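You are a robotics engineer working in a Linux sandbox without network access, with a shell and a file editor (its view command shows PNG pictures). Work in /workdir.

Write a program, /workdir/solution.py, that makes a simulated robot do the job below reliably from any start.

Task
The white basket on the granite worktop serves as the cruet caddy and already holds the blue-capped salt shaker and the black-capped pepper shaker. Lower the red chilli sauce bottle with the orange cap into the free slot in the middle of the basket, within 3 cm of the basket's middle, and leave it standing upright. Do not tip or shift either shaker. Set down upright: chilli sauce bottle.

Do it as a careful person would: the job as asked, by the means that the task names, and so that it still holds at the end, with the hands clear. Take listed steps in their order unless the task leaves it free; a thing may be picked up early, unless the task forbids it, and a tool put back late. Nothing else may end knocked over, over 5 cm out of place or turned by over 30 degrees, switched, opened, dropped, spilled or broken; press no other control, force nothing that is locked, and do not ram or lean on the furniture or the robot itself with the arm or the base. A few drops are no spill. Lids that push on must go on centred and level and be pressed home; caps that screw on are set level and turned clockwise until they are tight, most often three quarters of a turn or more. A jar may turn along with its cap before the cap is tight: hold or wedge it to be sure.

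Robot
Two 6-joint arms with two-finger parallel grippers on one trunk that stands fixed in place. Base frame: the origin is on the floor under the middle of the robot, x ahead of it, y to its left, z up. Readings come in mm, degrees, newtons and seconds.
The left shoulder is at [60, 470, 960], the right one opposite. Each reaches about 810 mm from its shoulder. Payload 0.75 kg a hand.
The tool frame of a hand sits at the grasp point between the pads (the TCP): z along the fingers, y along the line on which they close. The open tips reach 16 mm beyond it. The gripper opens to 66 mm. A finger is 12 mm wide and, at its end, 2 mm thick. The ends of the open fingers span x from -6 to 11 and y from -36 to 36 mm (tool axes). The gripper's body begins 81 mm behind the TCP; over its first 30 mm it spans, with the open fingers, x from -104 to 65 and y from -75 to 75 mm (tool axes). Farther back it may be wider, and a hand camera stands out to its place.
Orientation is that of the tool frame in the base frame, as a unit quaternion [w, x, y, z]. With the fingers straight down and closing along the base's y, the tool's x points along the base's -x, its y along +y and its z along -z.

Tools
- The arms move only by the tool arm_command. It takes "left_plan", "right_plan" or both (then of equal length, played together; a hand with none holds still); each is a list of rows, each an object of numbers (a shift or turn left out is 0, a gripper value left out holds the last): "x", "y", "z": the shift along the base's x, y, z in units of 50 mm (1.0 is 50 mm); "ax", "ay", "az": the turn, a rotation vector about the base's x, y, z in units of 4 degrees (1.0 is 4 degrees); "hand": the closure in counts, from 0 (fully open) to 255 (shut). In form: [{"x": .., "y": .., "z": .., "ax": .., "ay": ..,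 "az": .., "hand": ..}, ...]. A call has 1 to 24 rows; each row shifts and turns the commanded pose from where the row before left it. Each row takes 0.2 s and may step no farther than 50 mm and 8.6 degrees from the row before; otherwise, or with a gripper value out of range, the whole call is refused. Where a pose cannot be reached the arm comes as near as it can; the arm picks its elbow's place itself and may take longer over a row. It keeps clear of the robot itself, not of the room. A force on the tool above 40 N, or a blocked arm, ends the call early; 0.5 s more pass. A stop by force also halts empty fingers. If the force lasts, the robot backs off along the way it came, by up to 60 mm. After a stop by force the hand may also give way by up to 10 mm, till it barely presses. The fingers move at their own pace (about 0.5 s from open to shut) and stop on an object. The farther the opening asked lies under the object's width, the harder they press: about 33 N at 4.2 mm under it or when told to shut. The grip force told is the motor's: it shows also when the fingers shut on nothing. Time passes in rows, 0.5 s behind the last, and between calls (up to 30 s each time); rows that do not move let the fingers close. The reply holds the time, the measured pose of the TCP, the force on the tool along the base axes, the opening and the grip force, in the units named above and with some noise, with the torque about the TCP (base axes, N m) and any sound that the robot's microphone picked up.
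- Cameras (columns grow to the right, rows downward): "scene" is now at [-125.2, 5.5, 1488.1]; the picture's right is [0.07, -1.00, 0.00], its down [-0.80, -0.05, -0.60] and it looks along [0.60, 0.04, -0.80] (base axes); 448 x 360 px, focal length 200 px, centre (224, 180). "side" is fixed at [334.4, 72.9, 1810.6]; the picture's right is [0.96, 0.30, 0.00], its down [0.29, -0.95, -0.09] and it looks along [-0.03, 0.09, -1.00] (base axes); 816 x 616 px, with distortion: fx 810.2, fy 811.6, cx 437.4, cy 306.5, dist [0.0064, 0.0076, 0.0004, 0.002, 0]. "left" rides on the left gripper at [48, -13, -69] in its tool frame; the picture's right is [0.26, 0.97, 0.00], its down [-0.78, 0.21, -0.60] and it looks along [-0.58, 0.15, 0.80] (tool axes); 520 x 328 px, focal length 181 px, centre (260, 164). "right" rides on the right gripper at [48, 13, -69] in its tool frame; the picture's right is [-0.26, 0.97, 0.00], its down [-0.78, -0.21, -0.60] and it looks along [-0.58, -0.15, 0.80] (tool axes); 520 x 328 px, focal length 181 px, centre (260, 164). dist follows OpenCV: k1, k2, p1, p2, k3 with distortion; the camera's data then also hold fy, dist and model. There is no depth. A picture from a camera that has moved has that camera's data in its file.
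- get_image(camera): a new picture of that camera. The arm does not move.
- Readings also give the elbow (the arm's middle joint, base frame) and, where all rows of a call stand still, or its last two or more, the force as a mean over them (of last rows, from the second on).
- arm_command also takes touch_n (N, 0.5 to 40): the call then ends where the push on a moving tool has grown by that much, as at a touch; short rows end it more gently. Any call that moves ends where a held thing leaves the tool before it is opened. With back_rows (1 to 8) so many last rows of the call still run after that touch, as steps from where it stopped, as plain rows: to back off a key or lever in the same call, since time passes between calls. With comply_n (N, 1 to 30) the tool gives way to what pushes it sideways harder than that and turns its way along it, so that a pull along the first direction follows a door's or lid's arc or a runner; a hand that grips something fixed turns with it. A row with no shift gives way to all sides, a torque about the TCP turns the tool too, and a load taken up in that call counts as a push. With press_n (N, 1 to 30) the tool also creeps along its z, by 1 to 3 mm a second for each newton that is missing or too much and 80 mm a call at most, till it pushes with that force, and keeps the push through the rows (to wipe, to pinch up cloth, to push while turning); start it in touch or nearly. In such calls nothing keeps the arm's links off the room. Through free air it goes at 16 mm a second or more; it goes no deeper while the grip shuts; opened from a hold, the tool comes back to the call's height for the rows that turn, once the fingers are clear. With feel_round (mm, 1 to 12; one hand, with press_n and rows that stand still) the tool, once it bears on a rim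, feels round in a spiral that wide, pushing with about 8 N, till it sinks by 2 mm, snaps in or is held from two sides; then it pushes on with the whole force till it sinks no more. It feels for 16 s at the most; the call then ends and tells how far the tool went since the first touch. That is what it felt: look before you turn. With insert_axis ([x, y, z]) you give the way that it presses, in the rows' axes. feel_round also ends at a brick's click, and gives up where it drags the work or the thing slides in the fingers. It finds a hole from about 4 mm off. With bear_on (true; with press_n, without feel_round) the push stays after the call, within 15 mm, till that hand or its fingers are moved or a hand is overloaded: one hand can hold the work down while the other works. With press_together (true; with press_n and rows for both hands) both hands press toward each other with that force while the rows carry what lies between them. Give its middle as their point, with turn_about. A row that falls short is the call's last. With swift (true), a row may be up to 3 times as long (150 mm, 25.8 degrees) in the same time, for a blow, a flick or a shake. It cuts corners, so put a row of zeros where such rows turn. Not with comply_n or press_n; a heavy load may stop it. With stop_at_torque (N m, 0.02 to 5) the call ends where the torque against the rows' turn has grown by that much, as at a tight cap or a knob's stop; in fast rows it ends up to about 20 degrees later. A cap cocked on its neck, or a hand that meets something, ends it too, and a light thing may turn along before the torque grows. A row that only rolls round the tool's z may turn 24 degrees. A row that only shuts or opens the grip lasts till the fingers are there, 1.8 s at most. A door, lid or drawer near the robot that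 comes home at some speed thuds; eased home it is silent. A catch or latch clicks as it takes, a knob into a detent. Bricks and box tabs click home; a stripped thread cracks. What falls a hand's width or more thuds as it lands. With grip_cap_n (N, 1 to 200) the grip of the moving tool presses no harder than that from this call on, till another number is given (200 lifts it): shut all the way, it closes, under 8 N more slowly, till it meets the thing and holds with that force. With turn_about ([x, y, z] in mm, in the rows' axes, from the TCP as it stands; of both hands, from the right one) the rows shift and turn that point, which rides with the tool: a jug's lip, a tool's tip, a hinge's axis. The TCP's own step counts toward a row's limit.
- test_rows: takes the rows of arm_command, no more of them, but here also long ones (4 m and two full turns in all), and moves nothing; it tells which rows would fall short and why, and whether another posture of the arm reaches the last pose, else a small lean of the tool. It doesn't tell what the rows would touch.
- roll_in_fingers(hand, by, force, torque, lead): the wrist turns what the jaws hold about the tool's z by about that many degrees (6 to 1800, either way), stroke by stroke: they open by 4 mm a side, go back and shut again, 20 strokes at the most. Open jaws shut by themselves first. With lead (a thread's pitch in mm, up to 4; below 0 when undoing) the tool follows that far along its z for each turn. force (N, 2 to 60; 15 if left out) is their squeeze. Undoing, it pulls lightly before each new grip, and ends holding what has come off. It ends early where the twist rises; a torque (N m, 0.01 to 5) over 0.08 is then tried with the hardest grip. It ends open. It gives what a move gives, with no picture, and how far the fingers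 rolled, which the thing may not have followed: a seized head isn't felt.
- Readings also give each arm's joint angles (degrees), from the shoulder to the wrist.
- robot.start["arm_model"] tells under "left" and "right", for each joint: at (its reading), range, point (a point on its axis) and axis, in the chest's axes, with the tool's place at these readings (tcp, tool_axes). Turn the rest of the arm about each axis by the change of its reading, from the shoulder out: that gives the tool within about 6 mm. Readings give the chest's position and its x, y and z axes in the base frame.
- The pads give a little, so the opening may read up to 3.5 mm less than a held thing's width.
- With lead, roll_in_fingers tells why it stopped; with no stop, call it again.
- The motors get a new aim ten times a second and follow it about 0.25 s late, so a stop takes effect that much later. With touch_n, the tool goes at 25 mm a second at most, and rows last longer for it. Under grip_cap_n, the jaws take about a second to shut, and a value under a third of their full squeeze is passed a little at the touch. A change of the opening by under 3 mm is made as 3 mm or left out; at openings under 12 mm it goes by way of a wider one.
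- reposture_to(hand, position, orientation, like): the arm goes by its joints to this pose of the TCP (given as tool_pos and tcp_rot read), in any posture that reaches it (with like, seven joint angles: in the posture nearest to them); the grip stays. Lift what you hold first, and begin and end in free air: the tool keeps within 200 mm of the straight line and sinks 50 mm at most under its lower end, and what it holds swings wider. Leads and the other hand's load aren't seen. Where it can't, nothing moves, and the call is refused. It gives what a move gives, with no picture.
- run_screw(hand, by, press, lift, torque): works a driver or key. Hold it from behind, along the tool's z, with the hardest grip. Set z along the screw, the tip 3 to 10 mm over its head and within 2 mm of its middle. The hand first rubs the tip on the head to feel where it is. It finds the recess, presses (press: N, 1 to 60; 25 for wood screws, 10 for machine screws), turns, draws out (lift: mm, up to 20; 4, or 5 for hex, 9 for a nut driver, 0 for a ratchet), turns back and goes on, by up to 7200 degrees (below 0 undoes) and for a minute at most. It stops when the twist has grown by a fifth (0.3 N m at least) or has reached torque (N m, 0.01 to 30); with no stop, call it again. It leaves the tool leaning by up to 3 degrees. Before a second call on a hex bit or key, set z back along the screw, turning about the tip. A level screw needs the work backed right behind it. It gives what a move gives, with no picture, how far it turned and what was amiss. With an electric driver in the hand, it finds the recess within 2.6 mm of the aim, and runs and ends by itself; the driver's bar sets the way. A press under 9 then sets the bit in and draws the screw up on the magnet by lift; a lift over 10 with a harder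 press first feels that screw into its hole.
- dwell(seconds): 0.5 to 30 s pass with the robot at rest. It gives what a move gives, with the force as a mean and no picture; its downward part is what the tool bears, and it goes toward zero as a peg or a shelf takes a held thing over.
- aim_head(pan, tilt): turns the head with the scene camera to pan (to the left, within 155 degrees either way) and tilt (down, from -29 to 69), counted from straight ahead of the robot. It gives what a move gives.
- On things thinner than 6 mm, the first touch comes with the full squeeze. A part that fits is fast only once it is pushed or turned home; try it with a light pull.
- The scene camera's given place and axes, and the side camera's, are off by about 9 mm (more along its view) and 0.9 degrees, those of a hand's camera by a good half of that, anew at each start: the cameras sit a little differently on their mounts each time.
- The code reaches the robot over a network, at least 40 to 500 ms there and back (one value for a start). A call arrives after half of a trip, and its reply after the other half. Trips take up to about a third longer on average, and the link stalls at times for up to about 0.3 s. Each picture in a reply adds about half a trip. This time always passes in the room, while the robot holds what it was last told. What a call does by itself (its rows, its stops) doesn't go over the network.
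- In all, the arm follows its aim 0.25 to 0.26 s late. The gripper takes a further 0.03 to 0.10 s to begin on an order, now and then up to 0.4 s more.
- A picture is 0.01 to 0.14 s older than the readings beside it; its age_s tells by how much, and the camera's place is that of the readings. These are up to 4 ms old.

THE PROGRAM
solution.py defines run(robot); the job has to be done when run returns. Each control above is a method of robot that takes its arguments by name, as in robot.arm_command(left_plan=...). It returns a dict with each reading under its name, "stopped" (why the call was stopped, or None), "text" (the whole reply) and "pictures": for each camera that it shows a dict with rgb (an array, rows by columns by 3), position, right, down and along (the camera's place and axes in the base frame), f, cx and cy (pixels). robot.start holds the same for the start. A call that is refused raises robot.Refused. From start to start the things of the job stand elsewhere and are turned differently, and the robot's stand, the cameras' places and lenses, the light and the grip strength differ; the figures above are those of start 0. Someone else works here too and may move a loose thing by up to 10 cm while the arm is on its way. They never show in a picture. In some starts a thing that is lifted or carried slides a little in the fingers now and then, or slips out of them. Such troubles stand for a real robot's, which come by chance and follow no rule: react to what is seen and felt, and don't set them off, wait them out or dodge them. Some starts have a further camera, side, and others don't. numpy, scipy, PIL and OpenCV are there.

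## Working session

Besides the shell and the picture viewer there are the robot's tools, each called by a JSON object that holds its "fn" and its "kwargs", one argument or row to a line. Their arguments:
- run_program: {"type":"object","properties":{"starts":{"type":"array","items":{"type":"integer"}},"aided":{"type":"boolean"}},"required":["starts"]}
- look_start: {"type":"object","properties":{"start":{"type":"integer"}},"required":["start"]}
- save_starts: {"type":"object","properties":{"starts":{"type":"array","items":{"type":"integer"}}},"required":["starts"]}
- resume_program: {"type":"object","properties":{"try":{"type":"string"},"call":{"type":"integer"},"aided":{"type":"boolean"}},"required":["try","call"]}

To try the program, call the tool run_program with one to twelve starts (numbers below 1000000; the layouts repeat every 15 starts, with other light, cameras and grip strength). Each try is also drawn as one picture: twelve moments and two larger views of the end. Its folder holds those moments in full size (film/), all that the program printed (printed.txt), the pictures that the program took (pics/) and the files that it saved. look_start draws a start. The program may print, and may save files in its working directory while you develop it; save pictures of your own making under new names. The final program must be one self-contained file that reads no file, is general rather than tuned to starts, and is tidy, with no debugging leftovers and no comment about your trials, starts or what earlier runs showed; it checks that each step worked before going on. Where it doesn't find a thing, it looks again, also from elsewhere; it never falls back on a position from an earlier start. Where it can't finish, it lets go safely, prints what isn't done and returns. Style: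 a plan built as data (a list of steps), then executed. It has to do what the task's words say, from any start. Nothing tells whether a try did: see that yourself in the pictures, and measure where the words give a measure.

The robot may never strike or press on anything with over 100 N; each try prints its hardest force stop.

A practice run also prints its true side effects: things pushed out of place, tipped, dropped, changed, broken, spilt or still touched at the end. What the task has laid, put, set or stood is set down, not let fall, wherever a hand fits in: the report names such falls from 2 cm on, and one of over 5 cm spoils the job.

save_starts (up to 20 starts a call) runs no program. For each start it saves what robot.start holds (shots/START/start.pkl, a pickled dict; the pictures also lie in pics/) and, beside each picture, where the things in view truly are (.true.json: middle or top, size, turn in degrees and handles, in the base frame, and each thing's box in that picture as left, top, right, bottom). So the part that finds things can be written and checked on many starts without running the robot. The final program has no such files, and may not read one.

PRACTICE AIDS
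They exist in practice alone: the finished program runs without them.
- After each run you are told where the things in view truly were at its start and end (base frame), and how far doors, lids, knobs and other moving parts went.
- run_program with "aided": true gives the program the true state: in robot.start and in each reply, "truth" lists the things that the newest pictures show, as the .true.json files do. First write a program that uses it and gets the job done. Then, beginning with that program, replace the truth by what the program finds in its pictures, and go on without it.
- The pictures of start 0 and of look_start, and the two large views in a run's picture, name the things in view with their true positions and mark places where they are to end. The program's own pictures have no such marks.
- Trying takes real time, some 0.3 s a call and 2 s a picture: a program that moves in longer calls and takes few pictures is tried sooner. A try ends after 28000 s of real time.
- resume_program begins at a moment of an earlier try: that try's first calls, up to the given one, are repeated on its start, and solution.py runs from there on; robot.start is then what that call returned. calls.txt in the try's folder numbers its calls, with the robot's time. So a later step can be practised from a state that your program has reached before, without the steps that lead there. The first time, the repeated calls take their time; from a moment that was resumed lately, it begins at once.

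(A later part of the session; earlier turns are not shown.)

```bash
cd /workdir/dev; cat part_motion.py
```

```text
# ---------------------------------------------------------------- the arm

SHOULDER = np.array([60.0, 470.0, 960.0])
HAND_LENGTH = 200.0  # from the wrist to the grasp point
WRIST_REACH = 552.0  # farther out, the joints' friction reads as a force that stops the arm
WRIST_NEAREST = 70.0  # to the upright axis through the shoulder
WRIST_ROLL = 163.0  # either way
ROW_KEYS = ("x", "y", "z", "ax", "ay", "az")
ROW_UNITS = np.array([50.0, 50.0, 50.0, 4.0, 4.0, 4.0])
ROW_SECONDS = 0.2
MOST_ROWS = 24
OPEN, SHUT = 0, 255

# Points on the outside of the open hand in tool axes: its fingers, its camera and its body.
HAND_POINTS = np.vstack([*np.linspace(grid([-6, 11], [-36, 36], [16]), grid([-36, 28], [-75, 75], [-81]), 9),
                         grid([30, 65], [-35, 10], [-55]), grid([-104, -50, 10, 65], [-75, 0, 75], [-81])])


class Setback(Exception):
    """A step didn't work out; the job begins again with a fresh look."""


def read_pose(reading, hand):
    w, x, y, z = reading[f"{hand}_tcp_rot"]
    return Pose(np.array(reading[f"{hand}_tool_pos"], float), Rotation.from_quat([x, y, z, w]).as_matrix())


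def change_between(start, target):
    rotation = Rotation.from_matrix(target.axes @ start.axes.T).as_rotvec(degrees=True)
    return np.r_[target.origin - start.origin, rotation]


def eased_rows(change, speed):
    """Rows that make this shift and turn, at a mean speed in mm/s, and then come to rest."""
    count = max(np.linalg.norm(change[:3]) / (speed * ROW_SECONDS), np.linalg.norm(change[3:]) / 5, 1)
    shares = -np.diff(np.cos(np.linspace(0, np.pi, int(np.ceil(count)) + 1))) / 2
    return [dict(zip(ROW_KEYS, (share * change / ROW_UNITS).tolist())) for share in shares] + [{}]


def heading_to(point):
    return unit(level(point - SHOULDER))


def hand_at(point, pitch):
    """The hand at a point, facing away from the shoulder and down by pitch, closing sideways."""
    heading = heading_to(point)
    z = heading * np.cos(np.radians(pitch)) - UP * np.sin(np.radians(pitch))
    y = np.cross(UP, heading)
    return Pose(point, np.c_[np.cross(y, z), y, z])


def pitch_of(direction, axis=UP):
    """How far a direction points down from the plane across an axis."""
    return angle_between(direction, axis) - 90


def out_of_reach(pose):
    """By how much the wrist would lie outside the arm's range."""
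    wrist = pose.origin - HAND_LENGTH * pose.z - SHOULDER
    return max(np.linalg.norm(wrist) - WRIST_REACH, WRIST_NEAREST - wrist @ heading_to(pose.origin), 0.0)


def raised(pose, height):
    """The pose at this height or above, drawn in or out as far as the arm's range needs."""
    pose = pose.shifted(max(height - pose.origin[2], 0) * UP)
    shifts = sorted(span(200, 10), key=abs)
    return min((pose.shifted(shift * heading_to(pose.origin)) for shift in shifts), key=out_of_reach)


class Arm:
    """The left arm, with the cameras.

    The hand's true turn and height differ from their readings. Both are learnt from the
    standing bottle, and all poses here are corrected for them.
    """

    def __init__(self, robot):
        self.robot = robot
        self.reading = robot.start
        self.askew = np.eye(3)  # in axes that turn with the shoulder
        self.higher = 0.0
        picture = robot.start["pictures"]["left"]
        self.nominal_mount = read_pose(robot.start, "left").inverse().times(camera_pose(picture))
        self.mount = self.nominal_mount
        self.finger_pictures = []
        self.learn_mount(picture)

    def askew_at(self, point):
        axes = hand_at(point, 0).axes
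        return axes @ self.askew @ axes.T

    @property
    def tool(self):
        pose = read_pose(self.reading, "left")
        return Pose(pose.origin + self.higher * UP, self.askew_at(pose.origin) @ pose.axes)

    @property
    def opening(self):
        return self.reading["left_opening"]

    def facing_out(self, axes, point):
        """These axes, turned about the upright until the wrist bends in the arm's own plane."""
        _, y, z = axes.T @ self.askew_at(point)
        facing = level(z) if abs(z[2]) < 0.9 else np.cross(y, UP)
        return turn(swing(facing, heading_to(point))) @ axes

    def play(self, rows, hand="left"):
        """Plays rows; returns why they were stopped, or None."""
        for first in range(0, len(rows), MOST_ROWS):
            self.reading = self.robot.arm_command(**{f"{hand}_plan": rows[first:first + MOST_ROWS]})
            if self.reading["stopped"]:
                break
        return self.reading["stopped"]

    def move(self, target, within, speed=110.0, tries=3):
        """Goes straight to a pose, and makes up for what the soft joints leave undone."""
        for _ in range(tries):
            change = change_between(self.tool, target)
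            if np.linalg.norm(change[:3]) < within and np.linalg.norm(change[3:]) < max(1.5, within / 3):
                return
            stopped = self.play(eased_rows(change, speed))
            if stopped:
                raise Setback(stopped)
        missed = np.linalg.norm(target.origin - self.tool.origin)
        if missed > within + 20:
            raise Setback(f"the hand stays {missed:.0f} mm short of its aim")

    def turn_to(self, target):
        """Makes a wide turn in free air by the joints, which keeps the wrist from flipping over."""
        start = self.tool
        if np.linalg.norm(change_between(start, target)[3:]) < 60 and self.reading["left_joint angles"][5] > 0:
            return
        halfway = hand_at((start.origin + target.origin) / 2, (pitch_of(start.z) + pitch_of(target.z)) / 2)
        for pose in (halfway, target):
            axes = self.facing_out(pose.axes, pose.origin) if pitch_of(pose.z) < 60 else pose.axes
            x, y, z, w = Rotation.from_matrix(self.askew_at(pose.origin).T @ axes).as_quat().tolist()
            with suppress(self.robot.Refused):
                self.reading = self.robot.reposture_to(
                    hand="left", position=(pose.origin - self.higher * UP).tolist(), orientation=[w, x, y, z],
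                    like=[*self.reading["left_joint angles"][:4], 0, pitch_of(pose.z) - 10, 0])
                if self.reading["stopped"]:
                    raise Setback(self.reading["stopped"])

    def grip(self, closure):
        self.play([{"hand": closure}, {}, {}])

    def aim_head(self, pan, tilt):
        self.reading = self.robot.aim_head(pan=pan, tilt=tilt)

    def picture(self, camera):
        return self.robot.get_image(camera=camera)["pictures"][camera]

    def learn_mount(self, picture):
        if self.opening > 64 and len(self.finger_pictures) < 5:
            self.finger_pictures.append(picture)
            if len(self.finger_pictures) >= 3:
                self.mount = calibrate_mount(self.finger_pictures, self.nominal_mount, self.opening) or self.mount

    def hand_view(self):
        picture = self.picture("left")
        self.learn_mount(picture)
        return View(picture, self.tool.times(self.mount))

    def learn_from_standing(self, bottle, floor):
        """Corrects the hand's pose so that this bottle stands upright on the floor; returns it so."""
        in_hand = self.tool.inverse().times(bottle)
        self.askew = turn(swing(bottle.z, UP) @ hand_at(self.tool.origin, 0).axes) @ self.askew
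        self.higher += floor - bottle_point(self.tool.times(in_hand), 0)[2]
        return self.tool.times(in_hand)


# ---------------------------------------------------------------- what is known

PARK = hand_at(np.array([300.0, 400.0, 1170.0]), 45)
OVERLOOK = hand_at(np.array([330.0, 280.0, 1150.0]), 80)
RIGHT_PARK = np.array([330.0, -400.0, 1130.0])
HEAD_AIMS = ((15, 45), (28, 40), (2, 52), (15, 33))
CLEAR_HEIGHT = 1115.0  # for an empty hand over everything on the worktop
CARRY_HEIGHT = SHAKER_TOP + 28  # for the bottle's foot
HELD_OPENINGS = (20.0, 52.0)
SUPPORTED = 22.0  # a foot that sinks no more and seems no higher than this over its floor is down
STANDING, TOPPLED, LYING = 12.0, 25.0, 72.0  # leans
FLATTEST_PITCH = -11.0  # flatter, the wrist would meet the worktop as the bottle is set down
PITCHES = (40, 45, 35, 50, 30, 25, 20, 15)  # for a standing bottle, the best first

# At what height on its axis the bottle is taken, and how far past the axis the grasp point goes.
Grip = namedtuple("Grip", "height depth")
STANDING_GRIP, LEANING_GRIP, LYING_GRIP = Grip(158.0, 7.0), Grip(161.0, 3.0), Grip(95.0, -7.0)


class Job:
    """What is known so far."""

    def __init__(self, robot):
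        self.arm = Arm(robot)
        self.bottle = None
        self.basket = None
        self.surveyed = None  # the bottle's middle in the picture that gave the basket's pose
        self.doubts = {0: 0.0, 35: 0.15, 55: 0.15, 90: 0.1}  # against each lean that a far view may suggest
        self.supposed_lean = 0
        self.grip = STANDING_GRIP
        self.axes = None  # of the hand for the grip, before it rolls about its fingers
        self.roll = 0.0
        self.in_hand = None  # the held bottle's pose in the tool frame
        self.stand = None  # a free place on the worktop: where the bottle last stood

    @property
    def held(self):
        return self.arm.tool.times(self.in_hand)

    @property
    def foot(self):
        return bottle_point(self.held, 0)

    def is_holding(self):
        return self.in_hand is not None and HELD_OPENINGS[0] < self.arm.opening < HELD_OPENINGS[1]

    def slot(self, height):
        return at_height(self.basket.origin, height)


# ---------------------------------------------------------------- looking

def clear_view(job):
    arm = job.arm
    right = read_pose(arm.reading, "right").origin
    if right[1] > RIGHT_PARK[1] + 100:
        for shift in (max(RIGHT_PARK[2] - right[2], 0) * UP, level(RIGHT_PARK - right)):
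            if arm.play(eased_rows(np.r_[shift, 0, 0, 0], 120), hand="right"):
                raise Setback("the right arm can't get out of the way")
    let_go(job)
    if arm.tool.origin[2] < CLEAR_HEIGHT:
        arm.move(raised(arm.tool, CLEAR_HEIGHT + 15), 15)
    arm.turn_to(PARK)
    arm.move(PARK, 25)


def far_views(job):
    """Views of the whole worktop, one after another."""
    arm = job.arm
    for aim in HEAD_AIMS:
        arm.aim_head(*aim)
        yield View(arm.picture("scene"))
    if "side" in arm.robot.start["pictures"]:
        yield View(arm.picture("side"))
    if not job.is_holding():
        arm.move(OVERLOOK, 25)
        yield arm.hand_view()


def see_both(job, doubts):
    """The poses of the bottle and the basket from one picture, and the lean that explains it best."""
    for view in far_views(job):
        basket = find_basket(view)
        if basket:
            sightings = {lean: bottle_resting(view, lean) for lean in doubts}
            lean = max(doubts, key=lambda lean: sightings[lean].score - doubts[lean])
            sighting = sightings[lean]
            if sighting.is_sure and is_in_basket(basket, sighting.pose.origin):
                sighting = bottle_resting(view, lean, BASKET_FLOOR)
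            if sighting.is_sure:
                return sighting.pose, basket, lean
    raise Setback("the bottle and the basket with its shakers aren't both to be seen")


def survey(job):
    job.bottle, job.basket, job.supposed_lean = see_both(job, job.doubts)
    job.surveyed = job.bottle.origin
    job.arm.hand_view()


def see_slot(job):
    """Places the basket relative to the held bottle; False unless a picture shows them both."""
    for view in far_views(job):
        basket, sighting = find_basket(view), bottle_level_with(view, job.held, 45)
        if basket and sighting.is_sure:
            job.basket = basket.shifted(level(job.held.origin - sighting.pose.origin))
            return True
    return False


# ---------------------------------------------------------------- taking the bottle

def roll_across(axes, bottle):
    """The turn about the fingers after which they close across the bottle."""
    x, y, _ = np.cross(bottle.z, axes[:, 2]) @ axes
    return float(np.degrees(np.arctan2(-x, y)))


def intrusion(hand, basket):
    """How far the open hand would reach into the room of the basket and the shakers, with a margin."""
    room = np.r_[BASKET_HALF + 12, SHAKER_TOP - WORKTOP + 6]
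    return max((room - np.abs(in_basket_axes(basket, hand.place(HAND_POINTS)))).min(1).max(), 0.0)


def ways_to_take(job, point):
    """The hand's axes to choose from: from the side for a standing bottle, else from above."""
    if job.grip is STANDING_GRIP:
        return [hand_at(point, pitch).axes for pitch in PITCHES]
    along = unit(level(job.bottle.z))
    tilts = grid(span(22, 11), span(30, 10)) @ np.array([along, np.cross(UP, along)])
    return [turn(tilt) @ hand_at(point, 90).axes for tilt in sorted(tilts, key=np.linalg.norm)]


def choose_grip(job):
    """Chooses the grip that keeps the hand off the basket and the whole way in reach."""
    lean = lean_of(job.bottle)
    job.grip = STANDING_GRIP if lean < TOPPLED else LEANING_GRIP if lean < LYING else LYING_GRIP
    if job.stand is None or lean < STANDING and not is_in_basket(job.basket, job.surveyed):
        job.stand = at_height(job.surveyed, WORKTOP)
    goals = [job.stand, job.basket.origin] if job.grip is STANDING_GRIP else [job.stand]
    point = bottle_point(job.bottle, job.grip.height)

    def strain(axes):
        hand = Pose(point + job.grip.depth * axes[:, 2], axes @ turn([0, 0, roll_across(axes, job.bottle)]))
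        pitch = pitch_of(hand.z, job.bottle.z)
        carried = [hand_at(at_height(goal, CARRY_HEIGHT + job.grip.height), pitch) for goal in goals]
        too_far = max(map(out_of_reach, [hand, hand.shifted(-60 * hand.z), *carried]))
        return pitch < FLATTEST_PITCH, too_far + 2 * intrusion(hand, job.basket)

    job.axes = min(ways_to_take(job, point), key=strain)
    job.roll = roll_across(job.axes, job.bottle)


def grip_pose(job, short):
    """The hand's pose for the grip, or so far short of it."""
    point = bottle_point(job.bottle, job.grip.height)
    roll = job.roll + (roll_across(job.axes, job.bottle) - job.roll + 180) % 360 - 180
    axes = job.axes @ turn([0, 0, np.clip(roll, -WRIST_ROLL, WRIST_ROLL)])
    if job.grip is STANDING_GRIP:
        axes = job.arm.facing_out(axes, point)
    return Pose(point + (job.grip.depth - short) * axes[:, 2], axes)


def see_bottle(job, within):
    """Looks at the bottle with the hand camera; it has to be this near to where it is expected."""
    sighting = bottle_close_by(job.arm.hand_view(), job.bottle, within)
    expected = bottle_point(job.bottle, job.grip.height)
    if not sighting.is_sure or np.linalg.norm(bottle_point(sighting.pose, job.grip.height) - expected) > 1.5 * within:
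        raise Setback("the bottle isn't where it was")
    job.bottle = sighting.pose
    if lean_of(job.bottle) < STANDING:
        if job.grip is not STANDING_GRIP:
            raise Setback("the bottle stands after all")
        floor = BASKET_FLOOR if is_in_basket(job.basket, job.surveyed) else WORKTOP
        job.bottle = job.arm.learn_from_standing(job.bottle, floor)


def look_closely(job, short, search):
    """Brings the hand over the bottle and checks what the far view has shown."""
    pose = raised(grip_pose(job, short), CLEAR_HEIGHT)
    job.arm.turn_to(raised(pose, CLEAR_HEIGHT + 25))
    job.arm.move(pose, 20, tries=2)
    try:
        see_bottle(job, search)
    except Setback:
        job.doubts[job.supposed_lean] += 0.1
        raise


def approach(job, short, search, within):
    """Brings the open hand to the grip or short of it, steered by the hand camera."""
    for _ in range(4):
        job.arm.move(grip_pose(job, short), within, speed=50, tries=2)
        see_bottle(job, search)
        missed = np.linalg.norm(grip_pose(job, short).origin - job.arm.tool.origin)
        if missed < 1.5 * within:
            return
    if missed > 2 * within:
        raise Setback(f"the hand stays {missed:.0f} mm off its way to the bottle")


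def check_hold(job):
    """Makes sure that the bottle is still held, and sees how it sits in the fingers."""
    if not job.is_holding():
        raise Setback("the bottle isn't in the fingers")
    sighting = bottle_close_by(job.arm.hand_view(), job.held, 15)
    if sighting.is_sure:
        job.in_hand = job.arm.tool.inverse().times(sighting.pose)


def take_hold(job):
    job.basket = job.basket.shifted(level(job.bottle.origin - job.surveyed))
    if np.linalg.norm(level(job.stand - job.surveyed)) < 1:
        job.stand = at_height(job.bottle.origin, WORKTOP)
    job.in_hand = job.arm.tool.inverse().times(job.bottle)
    job.arm.grip(SHUT)
    check_hold(job)


# ---------------------------------------------------------------- carrying and setting down

def carry_pose(job, foot):
    """The hand's pose that holds the bottle upright with its foot at this point."""
    axes = job.arm.facing_out(turn(swing(job.held.z, UP)) @ job.arm.tool.axes, foot)
    return Pose(foot - axes @ bottle_point(job.in_hand, 0), axes)


def carry(job, foot, within, speed=60):
    job.arm.move(carry_pose(job, foot), within, speed)
    check_hold(job)


def lift(job):
    """Lifts the bottle higher than the shakers; one that was toppled is then turned upright."""
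    arm = job.arm
    if lean_of(job.held) < TOPPLED:
        carry(job, at_height(job.foot, CARRY_HEIGHT), 10)
        return
    arm.move(raised(arm.tool, CARRY_HEIGHT + job.grip.height + 10), 20, speed=60)
    check_hold(job)
    arm.turn_to(carry_pose(job, at_height(job.stand, CARRY_HEIGHT + 25)))
    check_hold(job)


def carry_over_slot(job):
    carry(job, job.slot(CARRY_HEIGHT), 12)


def line_up(job, within):
    """Brings the bottle's foot over the basket's middle."""
    for _ in range(5):
        if not see_slot(job):
            carry(job, at_height(job.stand, CARRY_HEIGHT), 25)
            if not see_slot(job):
                raise Setback("the basket isn't to be seen")
        missed = np.linalg.norm(level(job.basket.origin - job.foot))
        if missed < within:
            return
        carry(job, job.slot(CARRY_HEIGHT), 8)
    if missed > 2 * within:
        raise Setback(f"the bottle stays {missed:.0f} mm off the slot")


def lower(job, over_floor, within):
    """Lowers the bottle into the slot, and sees once more where the middle lies."""
    carry(job, job.slot(BASKET_FLOOR + over_floor), 15, speed=45)
    see_slot(job)
    missed = np.linalg.norm(level(job.basket.origin - job.foot))
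    if missed > within:
        raise Setback(f"the bottle hangs {missed:.0f} mm off the middle")


def stand_at(job, place):
    """Lowers the held bottle, slowly at the end, until its foot is at this place and sinks no more.

    Friction in the joints swamps the force reading, so the height tells when it is down.
    """
    if job.foot[2] > place[2] + 60:
        carry(job, place + 45 * UP, 15, speed=45)
    unanswered = 0.0
    while unanswered < 45:
        before = job.foot[2]
        change = change_between(job.arm.tool, carry_pose(job, place - 6 * UP))
        change[2] = np.clip(change[2], -30, -6)
        job.arm.play(eased_rows(change, 20))
        check_hold(job)
        sunk, height = before - job.foot[2], job.foot[2] - place[2]
        unanswered += -change[2] - sunk
        if sunk < 2 and height < 7 or height < -20:
            return
    if height > SUPPORTED:
        raise Setback(f"the bottle is held up {height:.0f} mm too high")


def set_down(job):
    stand_at(job, job.slot(BASKET_FLOOR))


def stand_aside(job):
    """Stands a bottle that is still held on the worktop."""
    if not job.is_holding():
        return
    if np.linalg.norm(level(job.stand - job.foot)) > 25 or lean_of(job.held) > STANDING:
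        lift(job)
        carry(job, at_height(job.stand, CARRY_HEIGHT), 15)
    stand_at(job, job.stand)


def let_go(job):
    if job.is_holding():
        if job.foot[2] > BASKET_FLOOR + SUPPORTED:
            raise Setback("the bottle would fall")
        job.bottle = job.held
    if job.arm.opening < 64:
        job.arm.grip(OPEN)
    job.in_hand = None
    if job.arm.opening < 60:
        raise Setback("the fingers don't open")


def withdraw(job, by):
    """Draws the hand back along its fingers, unless it is high up anyway."""
    tool = job.arm.tool
    if tool.origin[2] < CLEAR_HEIGHT - 20:
        job.arm.move(raised(tool.shifted(-by * tool.z), tool.origin[2] + 40), 20, speed=70)


def check_upright(job, lean):
    sighting = bottle_close_by(job.arm.hand_view(), job.bottle, 30)
    if not sighting.is_sure or lean_of(sighting.pose) > lean:
        raise Setback("the bottle doesn't stand upright where it was set down")


def check_centred(job, within):
    bottle, basket, _ = see_both(job, {0: 0.0})
    missed = np.linalg.norm(level(bottle.origin - basket.origin))
    if missed > within:
        raise Setback(f"the bottle stands {missed:.0f} mm from the basket's middle")
    print(f"The bottle stands upright between the shakers, {missed:.0f} mm from the basket's middle.")


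# ---------------------------------------------------------------- the plan

Step = namedtuple("Step", "name action settings", defaults=[{}])

TAKE = [
    Step("clear the view", clear_view),
    Step("find the bottle and the basket", survey),
    Step("choose the grip", choose_grip),
    Step("look at the bottle closely", look_closely, dict(short=110, search=45)),
    Step("come close to it", approach, dict(short=60, search=24, within=7)),
    Step("put the fingers round it", approach, dict(short=0, search=15, within=2.5)),
    Step("grip it", take_hold),
    Step("lift it", lift),
]

PLACE = [
    Step("carry it over the slot", carry_over_slot),
    Step("line it up with the slot", line_up, dict(within=9)),
    Step("lower it between the shakers", lower, dict(over_floor=50, within=22)),
    Step("set it down", set_down),
    Step("let go", let_go),
    Step("withdraw the hand", withdraw, dict(by=100)),
    Step("check that it stands upright", check_upright, dict(lean=6)),
    Step("take the hand clear", clear_view),
    Step("check that it stands in the middle", check_centred, dict(within=20)),
]

# After a setback, and for a bottle that was taken up toppled; it is then taken afresh.
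SET_ASIDE = [
    Step("stand the bottle on the worktop", stand_aside),
    Step("let go", let_go),
    Step("withdraw the hand", withdraw, dict(by=100)),
]

ATTEMPTS = 10
SET_ASIDE_ATTEMPTS = 4


def attempt(job, step):
    """Does one step; tells whether it worked."""
    try:
        step.action(job, **step.settings)
        return True
    except (Setback, job.arm.robot.Refused) as trouble:
        print(f"Couldn't {step.name}: {trouble}.")
        return False


def follow(job, plan):
    """Does the steps of a plan until one fails; tells whether all worked."""
    return all(attempt(job, step) for step in plan)


def run(robot):
    job = Job(robot)
    for _ in range(ATTEMPTS):
        if follow(job, TAKE) and job.grip is STANDING_GRIP and follow(job, PLACE):
            return
        for _ in range(SET_ASIDE_ATTEMPTS):
            if follow(job, SET_ASIDE):
                break
    attempt(job, TAKE[0])
    print("Not done: the bottle isn't known to stand upright in the middle of the basket.")
```

```bash
cd /workdir/dev; cat part_vision.py; cat dev_tail.py
```

```text
"""Stand the chilli sauce bottle in the free slot of the cruet basket.

The head camera finds the things and lines the bottle up with the basket; the
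hand camera guides the grip and watches the bottle in the fingers. Lengths are
in mm and angles in degrees. The job's steps are listed at the end of the file.
"""
from collections import namedtuple
from contextlib import suppress
from functools import cached_property

import cv2
import numpy as np
from scipy.ndimage import gaussian_filter1d, map_coordinates
from scipy.optimize import least_squares
from scipy.spatial.transform import Rotation

UP = np.array([0.0, 0.0, 1.0])

# The room and the things.
WORKTOP = 880.0
WORK_AREA_MIDDLE = np.array([500.0, 250.0, 0.0])
WORK_AREA_HALF = np.array([330.0, 450.0, 0.0])
BASKET_HALF = np.array([120.0, 60.0])
BASKET_FLOOR = WORKTOP + 4
SHAKER_TOP = WORKTOP + 104
SHAKER_FROM_MIDDLE = 75.0
BOTTLE_PROFILE = np.array([  # height over the foot, radius
    (0, 21), (4, 23.8), (94, 23.8), (108, 23.3), (112, 22.5), (142, 13.7), (146, 12.8), (150, 12.8),
    (150.2, 15.4), (151.8, 15.4), (152, 12.8), (155.8, 12.8), (156, 16), (170.2, 16), (171, 15.2)])
BOTTLE_RADIUS = 23.9
BOTTLE_MIDDLE = 85.0
BOTTLE_TOP = 171.0
LABEL_TOP = 95.5

# Outline of a fingertip in tool axes: its two corners, and the edges that run back from them.
TIP_CORNERS_X = (7.4, -2.5)
TIP_Z = 16.0
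TIP_EDGES = ((0.217, 0.403, -1.0), (-0.344, 0.089, -1.0))


# ---------------------------------------------------------------- geometry

def unit(v):
    return v / np.maximum(np.linalg.norm(v, axis=-1, keepdims=True), 1e-9)


def ramp(x, low, high):
    return np.clip((x - low) / (high - low), 0.0, 1.0)


def turn(degrees):
    """Rotation matrices of rotation vectors."""
    return Rotation.from_rotvec(degrees, degrees=True).as_matrix()


def angle_between(a, b):
    return float(np.degrees(np.arccos(np.clip(unit(a) @ unit(b), -1, 1))))


def swing(a, b):
    """The rotation vector of the shortest turn that takes direction a to direction b."""
    return unit(np.cross(a, b)) * angle_between(a, b)


def level(v):
    return v * [1.0, 1.0, 0.0]


def at_height(point, height):
    return level(point) + height * UP


def grid(*axes):
    return np.stack(np.meshgrid(*axes, indexing="ij"), -1).reshape(-1, len(axes))


def span(half, step):
    return np.arange(-(half // step), half // step + 1) * float(step)


class Pose(namedtuple("Pose", "origin axes")):
    """A frame, or an array of frames; the columns of axes are its x, y and z."""

    @property
    def z(self):
        return self.axes[..., 2]

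    def place(self, points):
        """Points given in this frame, in the outer one."""
        return points @ np.swapaxes(self.axes, -1, -2) + self.origin[..., None, :]

    def moved(self, change):
        """Shifted by change[:3] and turned about its origin by change[3:], in the outer axes."""
        return Pose(self.origin + change[..., :3], turn(change[..., 3:]) @ self.axes)

    def shifted(self, shift):
        return Pose(self.origin + shift, self.axes)

    def times(self, inner):
        return Pose(self.origin + self.axes @ inner.origin, self.axes @ inner.axes)

    def inverse(self):
        return Pose(-self.axes.T @ self.origin, self.axes.T)


def bottle_point(bottle, height):
    """The point on a bottle's axis at this height over its foot; its pose is that of its middle."""
    return bottle.origin + (height - BOTTLE_MIDDLE) * bottle.z


def lean_of(bottle):
    return angle_between(bottle.z, UP)


# ---------------------------------------------------------------- pictures

def camera_pose(picture):
    axes = np.array([picture["right"], picture["down"], picture["along"]], float).T
    return Pose(np.array(picture["position"], float), axes)


class View:
    """A picture with its camera, and maps from 0 to 1 of the colours that matter."""

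    def __init__(self, picture, camera=None):
        self.camera = camera or camera_pose(picture)
        self.focal = float(picture["f"])
        self.centre = np.array([picture["cx"], picture["cy"]]) - 0.5
        self.rgb = np.asarray(picture["rgb"], np.float32)
        self.r, self.g, self.b = np.moveaxis(self.rgb, 2, 0)
        self.tones = np.sqrt([self.r, self.g, self.b])

    def project(self, points):
        local = (points - self.camera.origin) @ self.camera.axes
        return self.centre + self.focal * local[..., :2] / np.maximum(local[..., 2:], 15.0)

    def on_level(self, pixels, height):
        """Where the rays through these pixels come down to a height."""
        rays = np.c_[(pixels - self.centre) / self.focal, np.ones(len(pixels))] @ self.camera.axes.T
        length = (height - self.camera.origin[2]) / np.minimum(rays[:, 2], -1e-3)
        return self.camera.origin + rays * length[:, None]

    @cached_property
    def warmth(self):
        return (self.r - self.b) / (self.r + 12)

    @cached_property
    def hue(self):
        """0 for red, 1 for yellow."""
        return (self.g - self.b) / np.maximum(self.r - self.b, 10)

    @cached_property
    def bottle(self):
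        return ramp(self.warmth, 0.2, 0.8) * ramp(self.hue, 0.85, 0.6)

    @cached_property
    def yellowness(self):
        return ramp(self.g / (self.r + 10), 0.18, 0.5)

    @cached_property
    def red(self):
        return ramp(self.warmth, 0.42, 0.62) * ramp(self.hue, 0.28, 0.16)

    @cached_property
    def orange(self):
        return ramp(self.warmth, 0.55, 0.7) * ramp(self.hue, 0.16, 0.28) * ramp(self.hue, 0.8, 0.66)

    @cached_property
    def blue(self):
        return ramp((self.b - self.r) / (self.b + 25), 0.1, 0.55)

    @cached_property
    def dark(self):
        return ramp(self.rgb.max(2), 130, 35)

    @cached_property
    def black(self):
        return ramp(self.rgb.max(2), 95, 30)

    @cached_property
    def white(self):
        return ramp((self.rgb / np.percentile(self.rgb, 97, axis=(0, 1))).min(2), 0.3, 0.75)


def sample(cue, pixels):
    """Values of a map at these pixels, NaN outside the picture."""
    return map_coordinates(cue, [pixels[..., 1], pixels[..., 0]], order=1, cval=np.nan)


def mean_seen(values):
    """Mean over the last axis of what lies in the picture; it fades when little does."""
    count = np.isfinite(values).sum(-1)
    return np.nansum(values, -1) / np.maximum(count, 0.4 * values.shape[-1])


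def pixels_of(cue, step):
    """Pixels well inside a map's colour, one for each square of step by step."""
    rows, columns = np.nonzero(cv2.blur(cue, (3, 3)) > 0.6)
    pixels = np.c_[columns, rows]
    return pixels[np.unique(pixels // step, axis=0, return_index=True)[1]].astype(float)


# ---------------------------------------------------------------- fitting outlines

# How far a fit may shift and turn a thing, and how many pixels from its outline it seeks edges.
SLIDING = np.array([1e4, 1e4, 0.1, 0.1, 0.1, 0.1])
SLIDING_AND_TURNING = np.array([1e4, 1e4, 0.1, 0.1, 0.1, 1e4])
FAR_WINDOWS = (4, 3, 2, 2)
CLOSE_WINDOWS = (12, 8, 5, 3, 2, 2)


def rings(heights, radii, half_length=0.0, half_width=0.0):
    """A solid as a stack of rings: circles, or rectangles with round corners."""
    angles = (np.arange(48) + 0.5) * np.pi / 24
    around = np.c_[np.cos(angles), np.sin(angles), 0 * angles]
    corners = np.sign(around) * [half_length, half_width, 0]
    stack = corners + np.reshape(radii, (-1, 1, 1)) * around + np.reshape(heights, (-1, 1, 1)) * UP
    if half_length:
        steps = np.linspace(0, 1, 24, endpoint=False)[:, None]
        between = stack[:, :, None] + steps * (np.roll(stack, -1, 1) - stack)[:, :, None]
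        stack = between.reshape(len(stack), -1, 3)
    return stack


def silhouette(view, pose, stack):
    """The points of a stack of rings that lie on its outline, and the outline's normals there."""
    pixels = view.project(pose.place(stack))
    low, size = pixels.min((0, 1)), np.ptp(pixels, axis=(0, 1))
    scale = min(500 / size.max(), 12.0)
    drawn = (pixels - low) * scale + 12
    mask = np.zeros((size[::-1] * scale).astype(int) + 25, np.uint8)
    for pair in zip(drawn, drawn[1:]):
        cv2.fillConvexPoly(mask, cv2.convexHull(np.int32(np.vstack(pair) * 16)), 1, shift=4)
    soft = cv2.GaussianBlur(np.float32(mask), (0, 0), 2.5)
    drawn = drawn.reshape(-1, 2)
    depth = sample(soft, drawn)
    chosen = np.argsort(depth)[:np.count_nonzero(depth < 0.68)]
    chosen = chosen[np.unique(drawn[chosen] // 8, axis=0, return_index=True)[1]]
    slopes = [sample(soft, drawn[chosen] - d) - sample(soft, drawn[chosen] + d) for d in np.eye(2)]
    return stack.reshape(-1, 3)[chosen], unit(np.stack(slopes, 1))


def nearest_edges(view, cue, pixels, normals, window):
    """Along each normal, the sharpest edge in the window at which a map falls, and its strength."""
    step = 0.5
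    along = span(window + 4, step)
    line = pixels[:, None] + along[:, None] * normals[:, None]
    sharp = np.sqrt(sum(gaussian_filter1d(sample(tone, line), 1.2, order=1) ** 2 for tone in view.tones))
    fall = -10 * gaussian_filter1d(sample(cue, line), 4.0, order=1, truncate=2)
    strength = np.nan_to_num(sharp * ramp(fall, 0.0, 0.3))
    best = np.argmax(strength * np.exp(-0.4 * (along / window) ** 2) * (np.abs(along) <= window), 1)
    best = np.maximum(best, 1)
    before, peak, after = (strength[np.arange(len(best)), best + k] for k in (-1, 0, 1))
    fine = np.clip(0.5 * (before - after) / np.minimum(before - 2 * peak + after, -1e-6), -1, 1)
    return pixels + (along[best] + step * fine)[:, None] * normals, peak


def fit_outline(view, outline, expected, change, spread, windows):
    """Moves a model from expected.moved(change) until its outline lies on the picture's edges.

    outline(view, pose) lists the model's edges as (map, points, normals). spread tells how far
    each of the six parts of the change may stray from 0. Returns the pose, and the share of
    the outline in view that lies on an edge.
    """
    for window in windows:
        pose = expected.moved(change)
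        parts = [(points, normals, *nearest_edges(view, cue, view.project(pose.place(points)), normals, window))
                 for cue, points, normals in outline(view, pose)]
        points, normals, edges, strength = (np.concatenate(column) for column in zip(*parts))
        weights = ramp(strength, 0.1, 0.5)

        def gaps(x):
            return ((view.project(expected.moved(x).place(points)) - edges) * normals).sum(1)

        def residuals(x):
            robust = np.arcsinh(gaps(x) * 4 / window) * window / 4
            return np.r_[robust * weights / np.sqrt(1 + (robust * 2 / window) ** 2), 0.5 * x / spread]

        change = least_squares(residuals, change, x_scale=np.minimum(spread, 5), max_nfev=15).x
    in_view = np.isfinite(sample(view.r, edges))
    on_edge = in_view & (np.abs(gaps(change)) < 1.2) & (strength > 0.2)
    return expected.moved(change), on_edge.sum() / max(in_view.sum(), 10)


# ---------------------------------------------------------------- the bottle

def bottle_radius(height):
    return np.interp(height, *BOTTLE_PROFILE.T)


BOTTLE_HEIGHTS = np.union1d(BOTTLE_PROFILE[:, 0], np.arange(0.0, BOTTLE_TOP, 3))
BOTTLE_RINGS = rings(BOTTLE_HEIGHTS - BOTTLE_MIDDLE, bottle_radius(BOTTLE_HEIGHTS))
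LABEL_RING = rings([LABEL_TOP - BOTTLE_MIDDLE], [BOTTLE_RADIUS])[0]


def bottle_outline(view, pose):
    """The bottle's silhouette, and the upper edge of its label."""
    eye = pose.inverse().place(view.camera.origin[None])[0]
    facing = LABEL_RING[unit(level(LABEL_RING)) @ unit(level(eye)) > 0.55]
    along = np.cross(UP, unit(facing))
    tangent = unit(view.project(pose.place(facing + along)) - view.project(pose.place(facing)))
    rise = view.project(pose.place(facing + UP)) - view.project(pose.place(facing))
    normals = unit(rise - tangent * (rise * tangent).sum(1, keepdims=True))
    return [(view.bottle, *silhouette(view, pose, BOTTLE_RINGS)), (view.yellowness, facing, normals)]


def bottle_likeness(view, poses):
    """From 0 to 1: are the colours right for a bottle at these poses, on it and beside it?"""
    side = unit(np.cross(poses.z, view.camera.origin - poses.origin))
    frames = Pose(poses.origin, np.stack([np.cross(side, poses.z), side, poses.z], -1))

    def seen(cue, heights, angles, outside=0.0):
        height, angle = grid(heights, np.radians(angles)).T
        radius = bottle_radius(height) + outside
        points = np.c_[radius * np.cos(angle), radius * np.sin(angle), height - BOTTLE_MIDDLE]
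        return mean_seen(sample(cue, view.project(frames.place(points))))

    return (0.30 * seen(view.red, (104, 116, 128), (-40, 0, 40))
            + 0.20 * seen(view.orange, (160, 169), (-40, 0, 40))
            + 0.10 * seen(view.orange, (87,), (-45, -15, 15, 45))
            + 0.15 * seen(view.red, (6, 20), (-40, 0, 40))
            + 0.25 * seen(1 - np.maximum(view.red, view.orange), (20, 70, 100, 125, 140, 165), (-90, 90), 7))


class Sighting(namedtuple("Sighting", "pose likeness outline")):
    """A pose of the bottle, with how well its colours and its outline agree with the picture."""

    @property
    def score(self):
        return self.likeness + self.outline

    @property
    def is_sure(self):
        return self.likeness > 0.45 and self.outline > 0.38 and self.score > 0.98


UNSEEN = Sighting(None, 0.0, 0.0)


def fit_bottle(view, expected, changes, spread, windows):
    """The bottle's pose, fitted from the three likeliest, distinct changes to the expected one."""
    likeness = bottle_likeness(view, expected.moved(changes))
    sightings = [UNSEEN]
    for _ in range(3):
        if likeness.max() > 0.35:
            best = changes[np.argmax(likeness)]
            likeness[np.linalg.norm(changes - best, axis=1) < 18] = 0
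            pose, outline = fit_outline(view, bottle_outline, expected, best, np.array(spread, float), windows)
            sightings.append(Sighting(pose, float(bottle_likeness(view, pose)), outline))
    return max(sightings, key=lambda sighting: sighting.score)


def bottle_near(view, expected, within, lean):
    """The bottle in a close view, within a distance and an angle of where it is expected."""
    step = max(within / 6, 3.0)
    shifts = grid(span(within, step * 1.5), span(within, step), span(within, step))
    toward = unit(expected.origin - view.camera.origin)
    side = unit(np.cross(expected.z, toward))
    shifts = shifts @ np.array([toward, side, np.cross(toward, side)])
    leans = grid(span(lean, lean / 2), span(lean, 15)) @ np.array([toward, side])
    changes = np.c_[np.tile(shifts, (len(leans), 1)), np.repeat(leans, len(shifts), 0)]
    return fit_bottle(view, expected, changes, [within] * 3 + [lean / 2] * 3, CLOSE_WINDOWS)


def bottle_close_by(view, expected, within):
    """The bottle in a close view: near where it is expected or, unless that fits well, farther off."""
    sightings = [bottle_near(view, expected, within, 10)]
    if sightings[0].score < 1.4:
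        sightings.append(bottle_near(view, expected, 54, 30))
    return max(sightings, key=lambda sighting: sighting.score)


def spots_of(view, cue, step, height):
    """Where the rays to a map's colour come down to a height, over the worktop near the robot."""
    spots = level(view.on_level(pixels_of(cue, step), height))
    return spots[(np.abs(spots - WORK_AREA_MIDDLE) <= WORK_AREA_HALF).all(1)]


def placings(spots, point, step):
    """The changes that bring a point of a thing to each of these spots, in every turn."""
    turns = np.arange(-180.0, 180, step)[:, None] * UP if step < 360 else np.zeros((1, 3))
    shifts = spots[:, None] - turn(turns) @ point
    return np.concatenate([shifts, np.broadcast_to(turns, shifts.shape)], -1).reshape(-1, 6)


def bottle_resting(view, lean, floor=WORKTOP):
    """The bottle anywhere on a floor, taken to lean from upright by about this angle."""
    axes = turn([0, lean, 0])
    expected = Pose((floor + BOTTLE_RADIUS * axes[0, 2] + BOTTLE_MIDDLE * axes[2, 2]) * UP, axes)
    shoulder = bottle_point(expected, 115)
    spots = spots_of(view, view.red, 1, shoulder[2])
    if not len(spots):
        return UNSEEN
    spots = (spots[:, None] + grid(span(24, 8), span(8, 8), [0])).reshape(-1, 3)
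    spots = 5 * np.unique(np.round(spots / 5), axis=0)[:2000]
    changes = placings(spots, level(shoulder), 10 if lean else 360)
    give = 6 if 0 < lean < 90 else 0.1
    return fit_bottle(view, expected, changes, [1e4, 1e4, give, give, give, 1e4 if lean else 0.1], FAR_WINDOWS)


def bottle_level_with(view, expected, within):
    """The bottle in a far view, taken to have the height and the lean of the expected pose."""
    changes = grid(span(within, 3), span(within, 3), [0], [0], [0], [0])
    return fit_bottle(view, expected, changes, SLIDING, FAR_WINDOWS)


# ---------------------------------------------------------------- the basket

# In the basket's frame the origin is on the worktop under its middle and x points to the salt.
BASKET_RINGS = rings([0, 84, 85, 90], [18, 22, 26, 26], 94, 34)
CAP_RINGS = rings(SHAKER_TOP - WORKTOP - np.array([17, 9, 2, 0]), [19.5, 19.5, 19.5, 18])
SALT = np.array([SHAKER_FROM_MIDDLE, 0, 0])


def basket_outline(view, pose):
    return [(view.white, *silhouette(view, pose, BASKET_RINGS)),
            (view.blue, *silhouette(view, pose, CAP_RINGS + SALT)),
            (view.black, *silhouette(view, pose, CAP_RINGS - SALT))]


def basket_likeness(view, poses):
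    """From 0 to 1 each: is there a blue cap, a black cap, and a white rim round them?

    What the bottle hides counts half.
    """
    cap = rings([SHAKER_TOP - WORKTOP - 3], [11])[0, ::8]
    rim = rings([86], [21], 94, 34)[0]
    rim = rim[np.unique(rim // 20, axis=0, return_index=True)[1]]
    hidden = 0.5 * np.maximum(view.red, view.orange)
    return np.array([mean_seen(sample(np.maximum(cue, hidden), view.project(poses.place(points))))
                     for cue, points in ((view.blue, cap + SALT), (view.black, cap - SALT), (view.white, rim))])


def find_basket(view):
    """The basket's pose, or None unless it is seen with a shaker at each end."""
    expected = Pose(WORKTOP * UP, np.eye(3))
    for cue in (view.blue, np.maximum(view.red, view.orange)):
        salts = spots_of(view, cue, 2, SHAKER_TOP)[:500]
        if not len(salts):
            continue
        changes = placings(salts, SALT, 3)
        best = changes[np.argmax([1, 1, 2] @ basket_likeness(view, expected.moved(changes)))]
        pose, outline = fit_outline(view, basket_outline, expected, best, SLIDING_AND_TURNING, FAR_WINDOWS)
        if outline > 0.45 and (basket_likeness(view, pose) > [0.35, 0.35, 0.55]).all():
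            return pose
    return None


def in_basket_axes(basket, point):
    return (point - basket.origin) @ basket.axes


def is_in_basket(basket, point):
    return bool((np.abs(in_basket_axes(basket, point)[:2]) < BASKET_HALF).all())


# ---------------------------------------------------------------- the hand camera's mount

def calibrate_mount(pictures, mount, opening):
    """The hand camera's true pose in the tool frame, from the open fingertips in its pictures.

    The fingers are dark in all the pictures, while what lies behind them changes.
    """
    view = View(dict(pictures[0], rgb=np.max([p["rgb"] for p in pictures], 0)), mount)
    points, directions = [], []
    for side in (-1, 1):
        outer, inner = (np.array([x, side * opening / 2, TIP_Z]) for x in TIP_CORNERS_X)
        back_outer, back_inner = np.array(TIP_EDGES) * [1, side, 1]
        for first, last, count in ((inner + 40 * back_inner, inner, 16), (inner, outer, 6),
                                   (outer, outer + 34 * back_outer, 16)):
            points.append(np.linspace(first, last, count + 2)[1:-1])
            directions.append(np.tile(side * unit(last - first), (count, 1)))
    points = np.vstack(points)
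    normals = unit(view.project(points + np.vstack(directions)) - view.project(points)) @ [[0, -1], [1, 0]]
    shifts = grid(*[span(15, 1.5)] * 3)
    pixels = view.project(points + shifts[:, None])
    contrast = mean_seen(sample(view.dark, pixels - 3 * normals) - sample(view.dark, pixels + 3 * normals))
    fingers, outline = fit_outline(
        view, lambda *_: [(view.dark, points - mount.origin, normals)], Pose(mount.origin, np.eye(3)),
        np.r_[shifts[np.argmax(contrast)], 0, 0, 0], np.array([5, 5, 5, 0.4, 0.4, 0.4]), (6, 4, 2, 2))
    if outline < 0.7:
        return None
    return Pose(mount.origin, np.eye(3)).times(fingers.inverse()).times(mount)


# DEV LOGGING
import pickle as _pk, time as _tm
_run, _attempt = run, attempt
_LOG = []
_CUR = ["start"]
class _Spy:
    def __init__(s, r): s._r = r; s.start = r.start; s.Refused = r.Refused; _LOG.append(("start", dict(r.start)))
    def __getattr__(s, n):
        f = getattr(s._r, n)
        def g(**k):
            r = f(**k); d = dict(r); d["call"] = (n, k); _LOG.append((_CUR[0], d)); return r
        return g
def attempt(job, step):
    _CUR[0] = step.name; n0 = len(_LOG); t0 = _tm.process_time()
    ok = _attempt(job, step)
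    f = lambda v: None if v is None else np.round(v, 1).tolist()
    _LOG.append(("state", dict(step=step.name, ok=ok, t=job.arm.reading["clock"], calls=len(_LOG) - n0, cpu=_tm.process_time() - t0,
        tool=f(job.arm.tool.origin), tool_axes=job.arm.tool.axes, mount=tuple(job.arm.mount), opening=job.arm.opening, pitch=None if job.axes is None else np.round(job.axes[:,2],2).tolist(), higher=job.arm.higher, askew=job.arm.askew,
        grip=tuple(job.grip), roll=job.roll, joints=job.arm.reading['left_joint angles'], bottle=tuple(job.held) if job.in_hand else job.bottle and tuple(job.bottle), basket=job.basket and tuple(job.basket), in_hand=job.in_hand and tuple(job.in_hand))))
    return ok
_close = bottle_close_by
def bottle_close_by(view, expected, within):
    s = _close(view, expected, within)
    _LOG.append(("close", dict(step=_CUR[0], like=s.likeness, out=s.outline, pose=s.pose and tuple(s.pose), expected=tuple(expected), camera=tuple(view.camera))))
    return s
_level = bottle_level_with
def bottle_level_with(view, expected, within):
    s = _level(view, expected, within)
    _LOG.append(("level", dict(step=_CUR[0], like=s.likeness, out=s.outline, pose=s.pose and tuple(s.pose), expected=tuple(expected), camera=tuple(view.camera))))
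    return s
_resting = bottle_resting
def bottle_resting(view, lean, floor=WORKTOP):
    s = _resting(view, lean, floor)
    _LOG.append(("resting", dict(step=_CUR[0], lean=lean, like=s.likeness, out=s.outline, pose=s.pose and tuple(s.pose), camera=tuple(view.camera))))
    return s
def run(robot):
    try: _run(_Spy(robot))
    finally: _pk.dump(_LOG, open("log.pkl", "wb"))
```

```bash
cd /workdir; ls runs | tail -20; ls runs/010_start0 runs/010_start0/film; cat runs/010_start0/printed.txt; cat runs/010_start105/printed.txt; cd dev; python show2.py 010_start0 | head -60
```

```text
006_start107
006_start108
006_start109
007_start3
008_start0
008_start1
008_start2
008_start3
009_start2
009_start3
009_start4
009_start5
009_start6
009_start7
010_start0
010_start104
010_start105
010_start107
010_start4
010_start7
runs/010_start0:
calls.txt
film
film.png
log.pkl
pics
printed.txt
solution.py

runs/010_start0/film:
00_0s.png
01_21s.png
02_43s.png
03_49s.png
04_59s.png
05_73s.png
06_83s.png
07_96s.png
08_106s.png
09_117s.png
10_130s.png
11_138s.png
Couldn't lift it: stopped in row 8 (left hand): the held thing left the tool; the commanded pose is now the measured one.
Couldn't find the bottle and the basket: the bottle and the basket with its shakers aren't both to be seen.
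Couldn't find the bottle and the basket: the bottle and the basket with its shakers aren't both to be seen.
Couldn't find the bottle and the basket: the bottle and the basket with its shakers aren't both to be seen.
Couldn't find the bottle and the basket: the bottle and the basket with its shakers aren't both to be seen.
Couldn't find the bottle and the basket: the bottle and the basket with its shakers aren't both to be seen.
Couldn't find the bottle and the basket: the bottle and the basket with its shakers aren't both to be seen.
Couldn't find the bottle and the basket: the bottle and the basket with its shakers aren't both to be seen.
Couldn't find the bottle and the basket: the bottle and the basket with its shakers aren't both to be seen.
Couldn't find the bottle and the basket: the bottle and the basket with its shakers aren't both to be seen.
Not done: the bottle isn't known to stand upright in the middle of the basket.
Couldn't lift it: stopped in row 8 (left hand): the held thing left the tool; the commanded pose is now the measured one.
The bottle stands upright between the shakers, 3 mm from the basket's middle.
===== 010_start0
clear the view ok  t   8 op 66 foot None lean None q567 [1, 65, -1]
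find the bottl ok  t   9 op 66 foot [314, 114, 880] lean 0 q567 [1, 65, -1] r1.74 r1.62 r1.62 r1.27
   grip 122.0 pitch [0.44, -0.62, -0.64] roll 0 basket [568, 215]
look at the bo ok  t  13 op 66 foot [303, 101, 880] lean 0 q567 [0, 39, 0] c1.83
come close to  ok  t  16 op 66 foot [305, 100, 880] lean 0 q567 [0, 24, -1] c1.77
put the finger ok  t  19 op 66 foot [304, 102, 880] lean 0 q567 [0, 17, 0] c1.72
grip it        ok  t  21 op 43 foot [304, 102, 880] lean 0 q567 [0, 17, 0] inh [3, 0, -3] c1.65
      rows 12 [  1.  -0. 132.] -> [311, 95, 1086] F [1, 0, -1] stopped in row 8 (left hand): the held thing left the tool; 
lift it        BAD t  24 op  0 foot [307, 101, 964] lean 1 q567 [-1, 35, 1] inh [3, 0, -3]
let go         ok  t  26 op 66 foot [304, 102, 880] lean 0 q567 [-1, 35, 1]
withdraw the h ok  t  28 op 66 foot [304, 102, 880] lean 0 q567 [-1, 50, 1]
clear the view ok  t  31 op 66 foot [304, 102, 880] lean 0 q567 [2, 66, -2]
find the bottl BAD t  40 op 66 foot [304, 102, 880] lean 0 q567 [0, 97, 0] r0.64 r0.00 r0.00 r0.00 r0.65 r0.00 r0.00 r0.00 r0.00 r0.00 r0.00 r0.00 r0.70 r0.00 r0.00 r0.00 r0.62 r0.80 r0.00 r0.00
clear the view ok  t  43 op 66 foot [304, 102, 880] lean 0 q567 [0, 66, -1]
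find the bottl BAD t  52 op 66 foot [304, 102, 880] lean 0 q567 [0, 96, 0] r0.66 r0.00 r0.00 r0.00 r0.67 r0.00 r0.00 r0.00 r0.61 r0.79 r0.00 r0.00
clear the view ok  t  55 op 66 foot [304, 102, 880] lean 0 q567 [0, 66, 0]
find the bottl BAD t  64 op 66 foot [304, 102, 880] lean 0 q567 [0, 96, 0] r0.73 r0.00 r0.00 r0.00 r0.70 r0.00 r0.00 r0.00 r0.63 r0.00 r0.00 r0.00 r0.68 r0.00 r0.00 r0.00 r0.62 r0.79 r0.00 r0.00
clear the view ok  t  67 op 66 foot [304, 102, 880] lean 0 q567 [0, 66, 0]
find the bottl BAD t  76 op 66 foot [304, 102, 880] lean 0 q567 [0, 97, 1] r0.70 r0.00 r0.00 r0.00 r0.68 r0.00 r0.00 r0.00 r0.68 r0.00 r0.00 r0.00 r0.60 r0.82 r0.00 r0.00
clear the view ok  t  78 op 66 foot [304, 102, 880] lean 0 q567 [1, 66, 0]
find the bottl BAD t  87 op 66 foot [304, 102, 880] lean 0 q567 [0, 96, 0] r0.72 r0.00 r0.00 r0.00 r0.67 r0.00 r0.00 r0.00 r0.57 r0.79 r0.00 r0.00
clear the view ok  t  90 op 66 foot [304, 102, 880] lean 0 q567 [0, 67, 0]
find the bottl BAD t  99 op 66 foot [304, 102, 880] lean 0 q567 [0, 96, 0] r0.64 r0.00 r0.00 r0.00 r0.69 r0.00 r0.00 r0.00 r0.58 r0.00 r0.00 r0.00 r0.63 r0.00 r0.00 r0.00 r0.58 r0.81 r0.00 r0.00
clear the view ok  t 102 op 66 foot [304, 102, 880] lean 0 q567 [0, 66, 0]
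find the bottl BAD t 111 op 66 foot [304, 102, 880] lean 0 q567 [0, 96, 0] r0.71 r0.00 r0.00 r0.00 r0.71 r0.00 r0.00 r0.00 r0.65 r0.70 r0.00 r0.00 r0.62 r0.81 r0.00 r0.00
clear the view ok  t 114 op 66 foot [304, 102, 880] lean 0 q567 [1, 66, -1]
find the bottl BAD t 123 op 66 foot [304, 102, 880] lean 0 q567 [0, 96, 1] r0.00 r0.00 r0.00 r0.00 r0.70 r0.00 r0.00 r0.00 r0.67 r0.00 r0.00 r0.00 r0.61 r0.80 r0.00 r0.00
clear the view ok  t 126 op 66 foot [304, 102, 880] lean 0 q567 [1, 66, -1]
find the bottl BAD t 135 op 66 foot [304, 102, 880] lean 0 q567 [0, 96, 0] r0.65 r0.00 r0.00 r0.00 r0.71 r0.00 r0.00 r0.00 r0.65 r0.63 r0.00 r0.00 r0.60 r0.79 r0.00 r0.00
clear the view ok  t 138 op 66 foot [304, 102, 880] lean 0 q567 [0, 66, -1]
```

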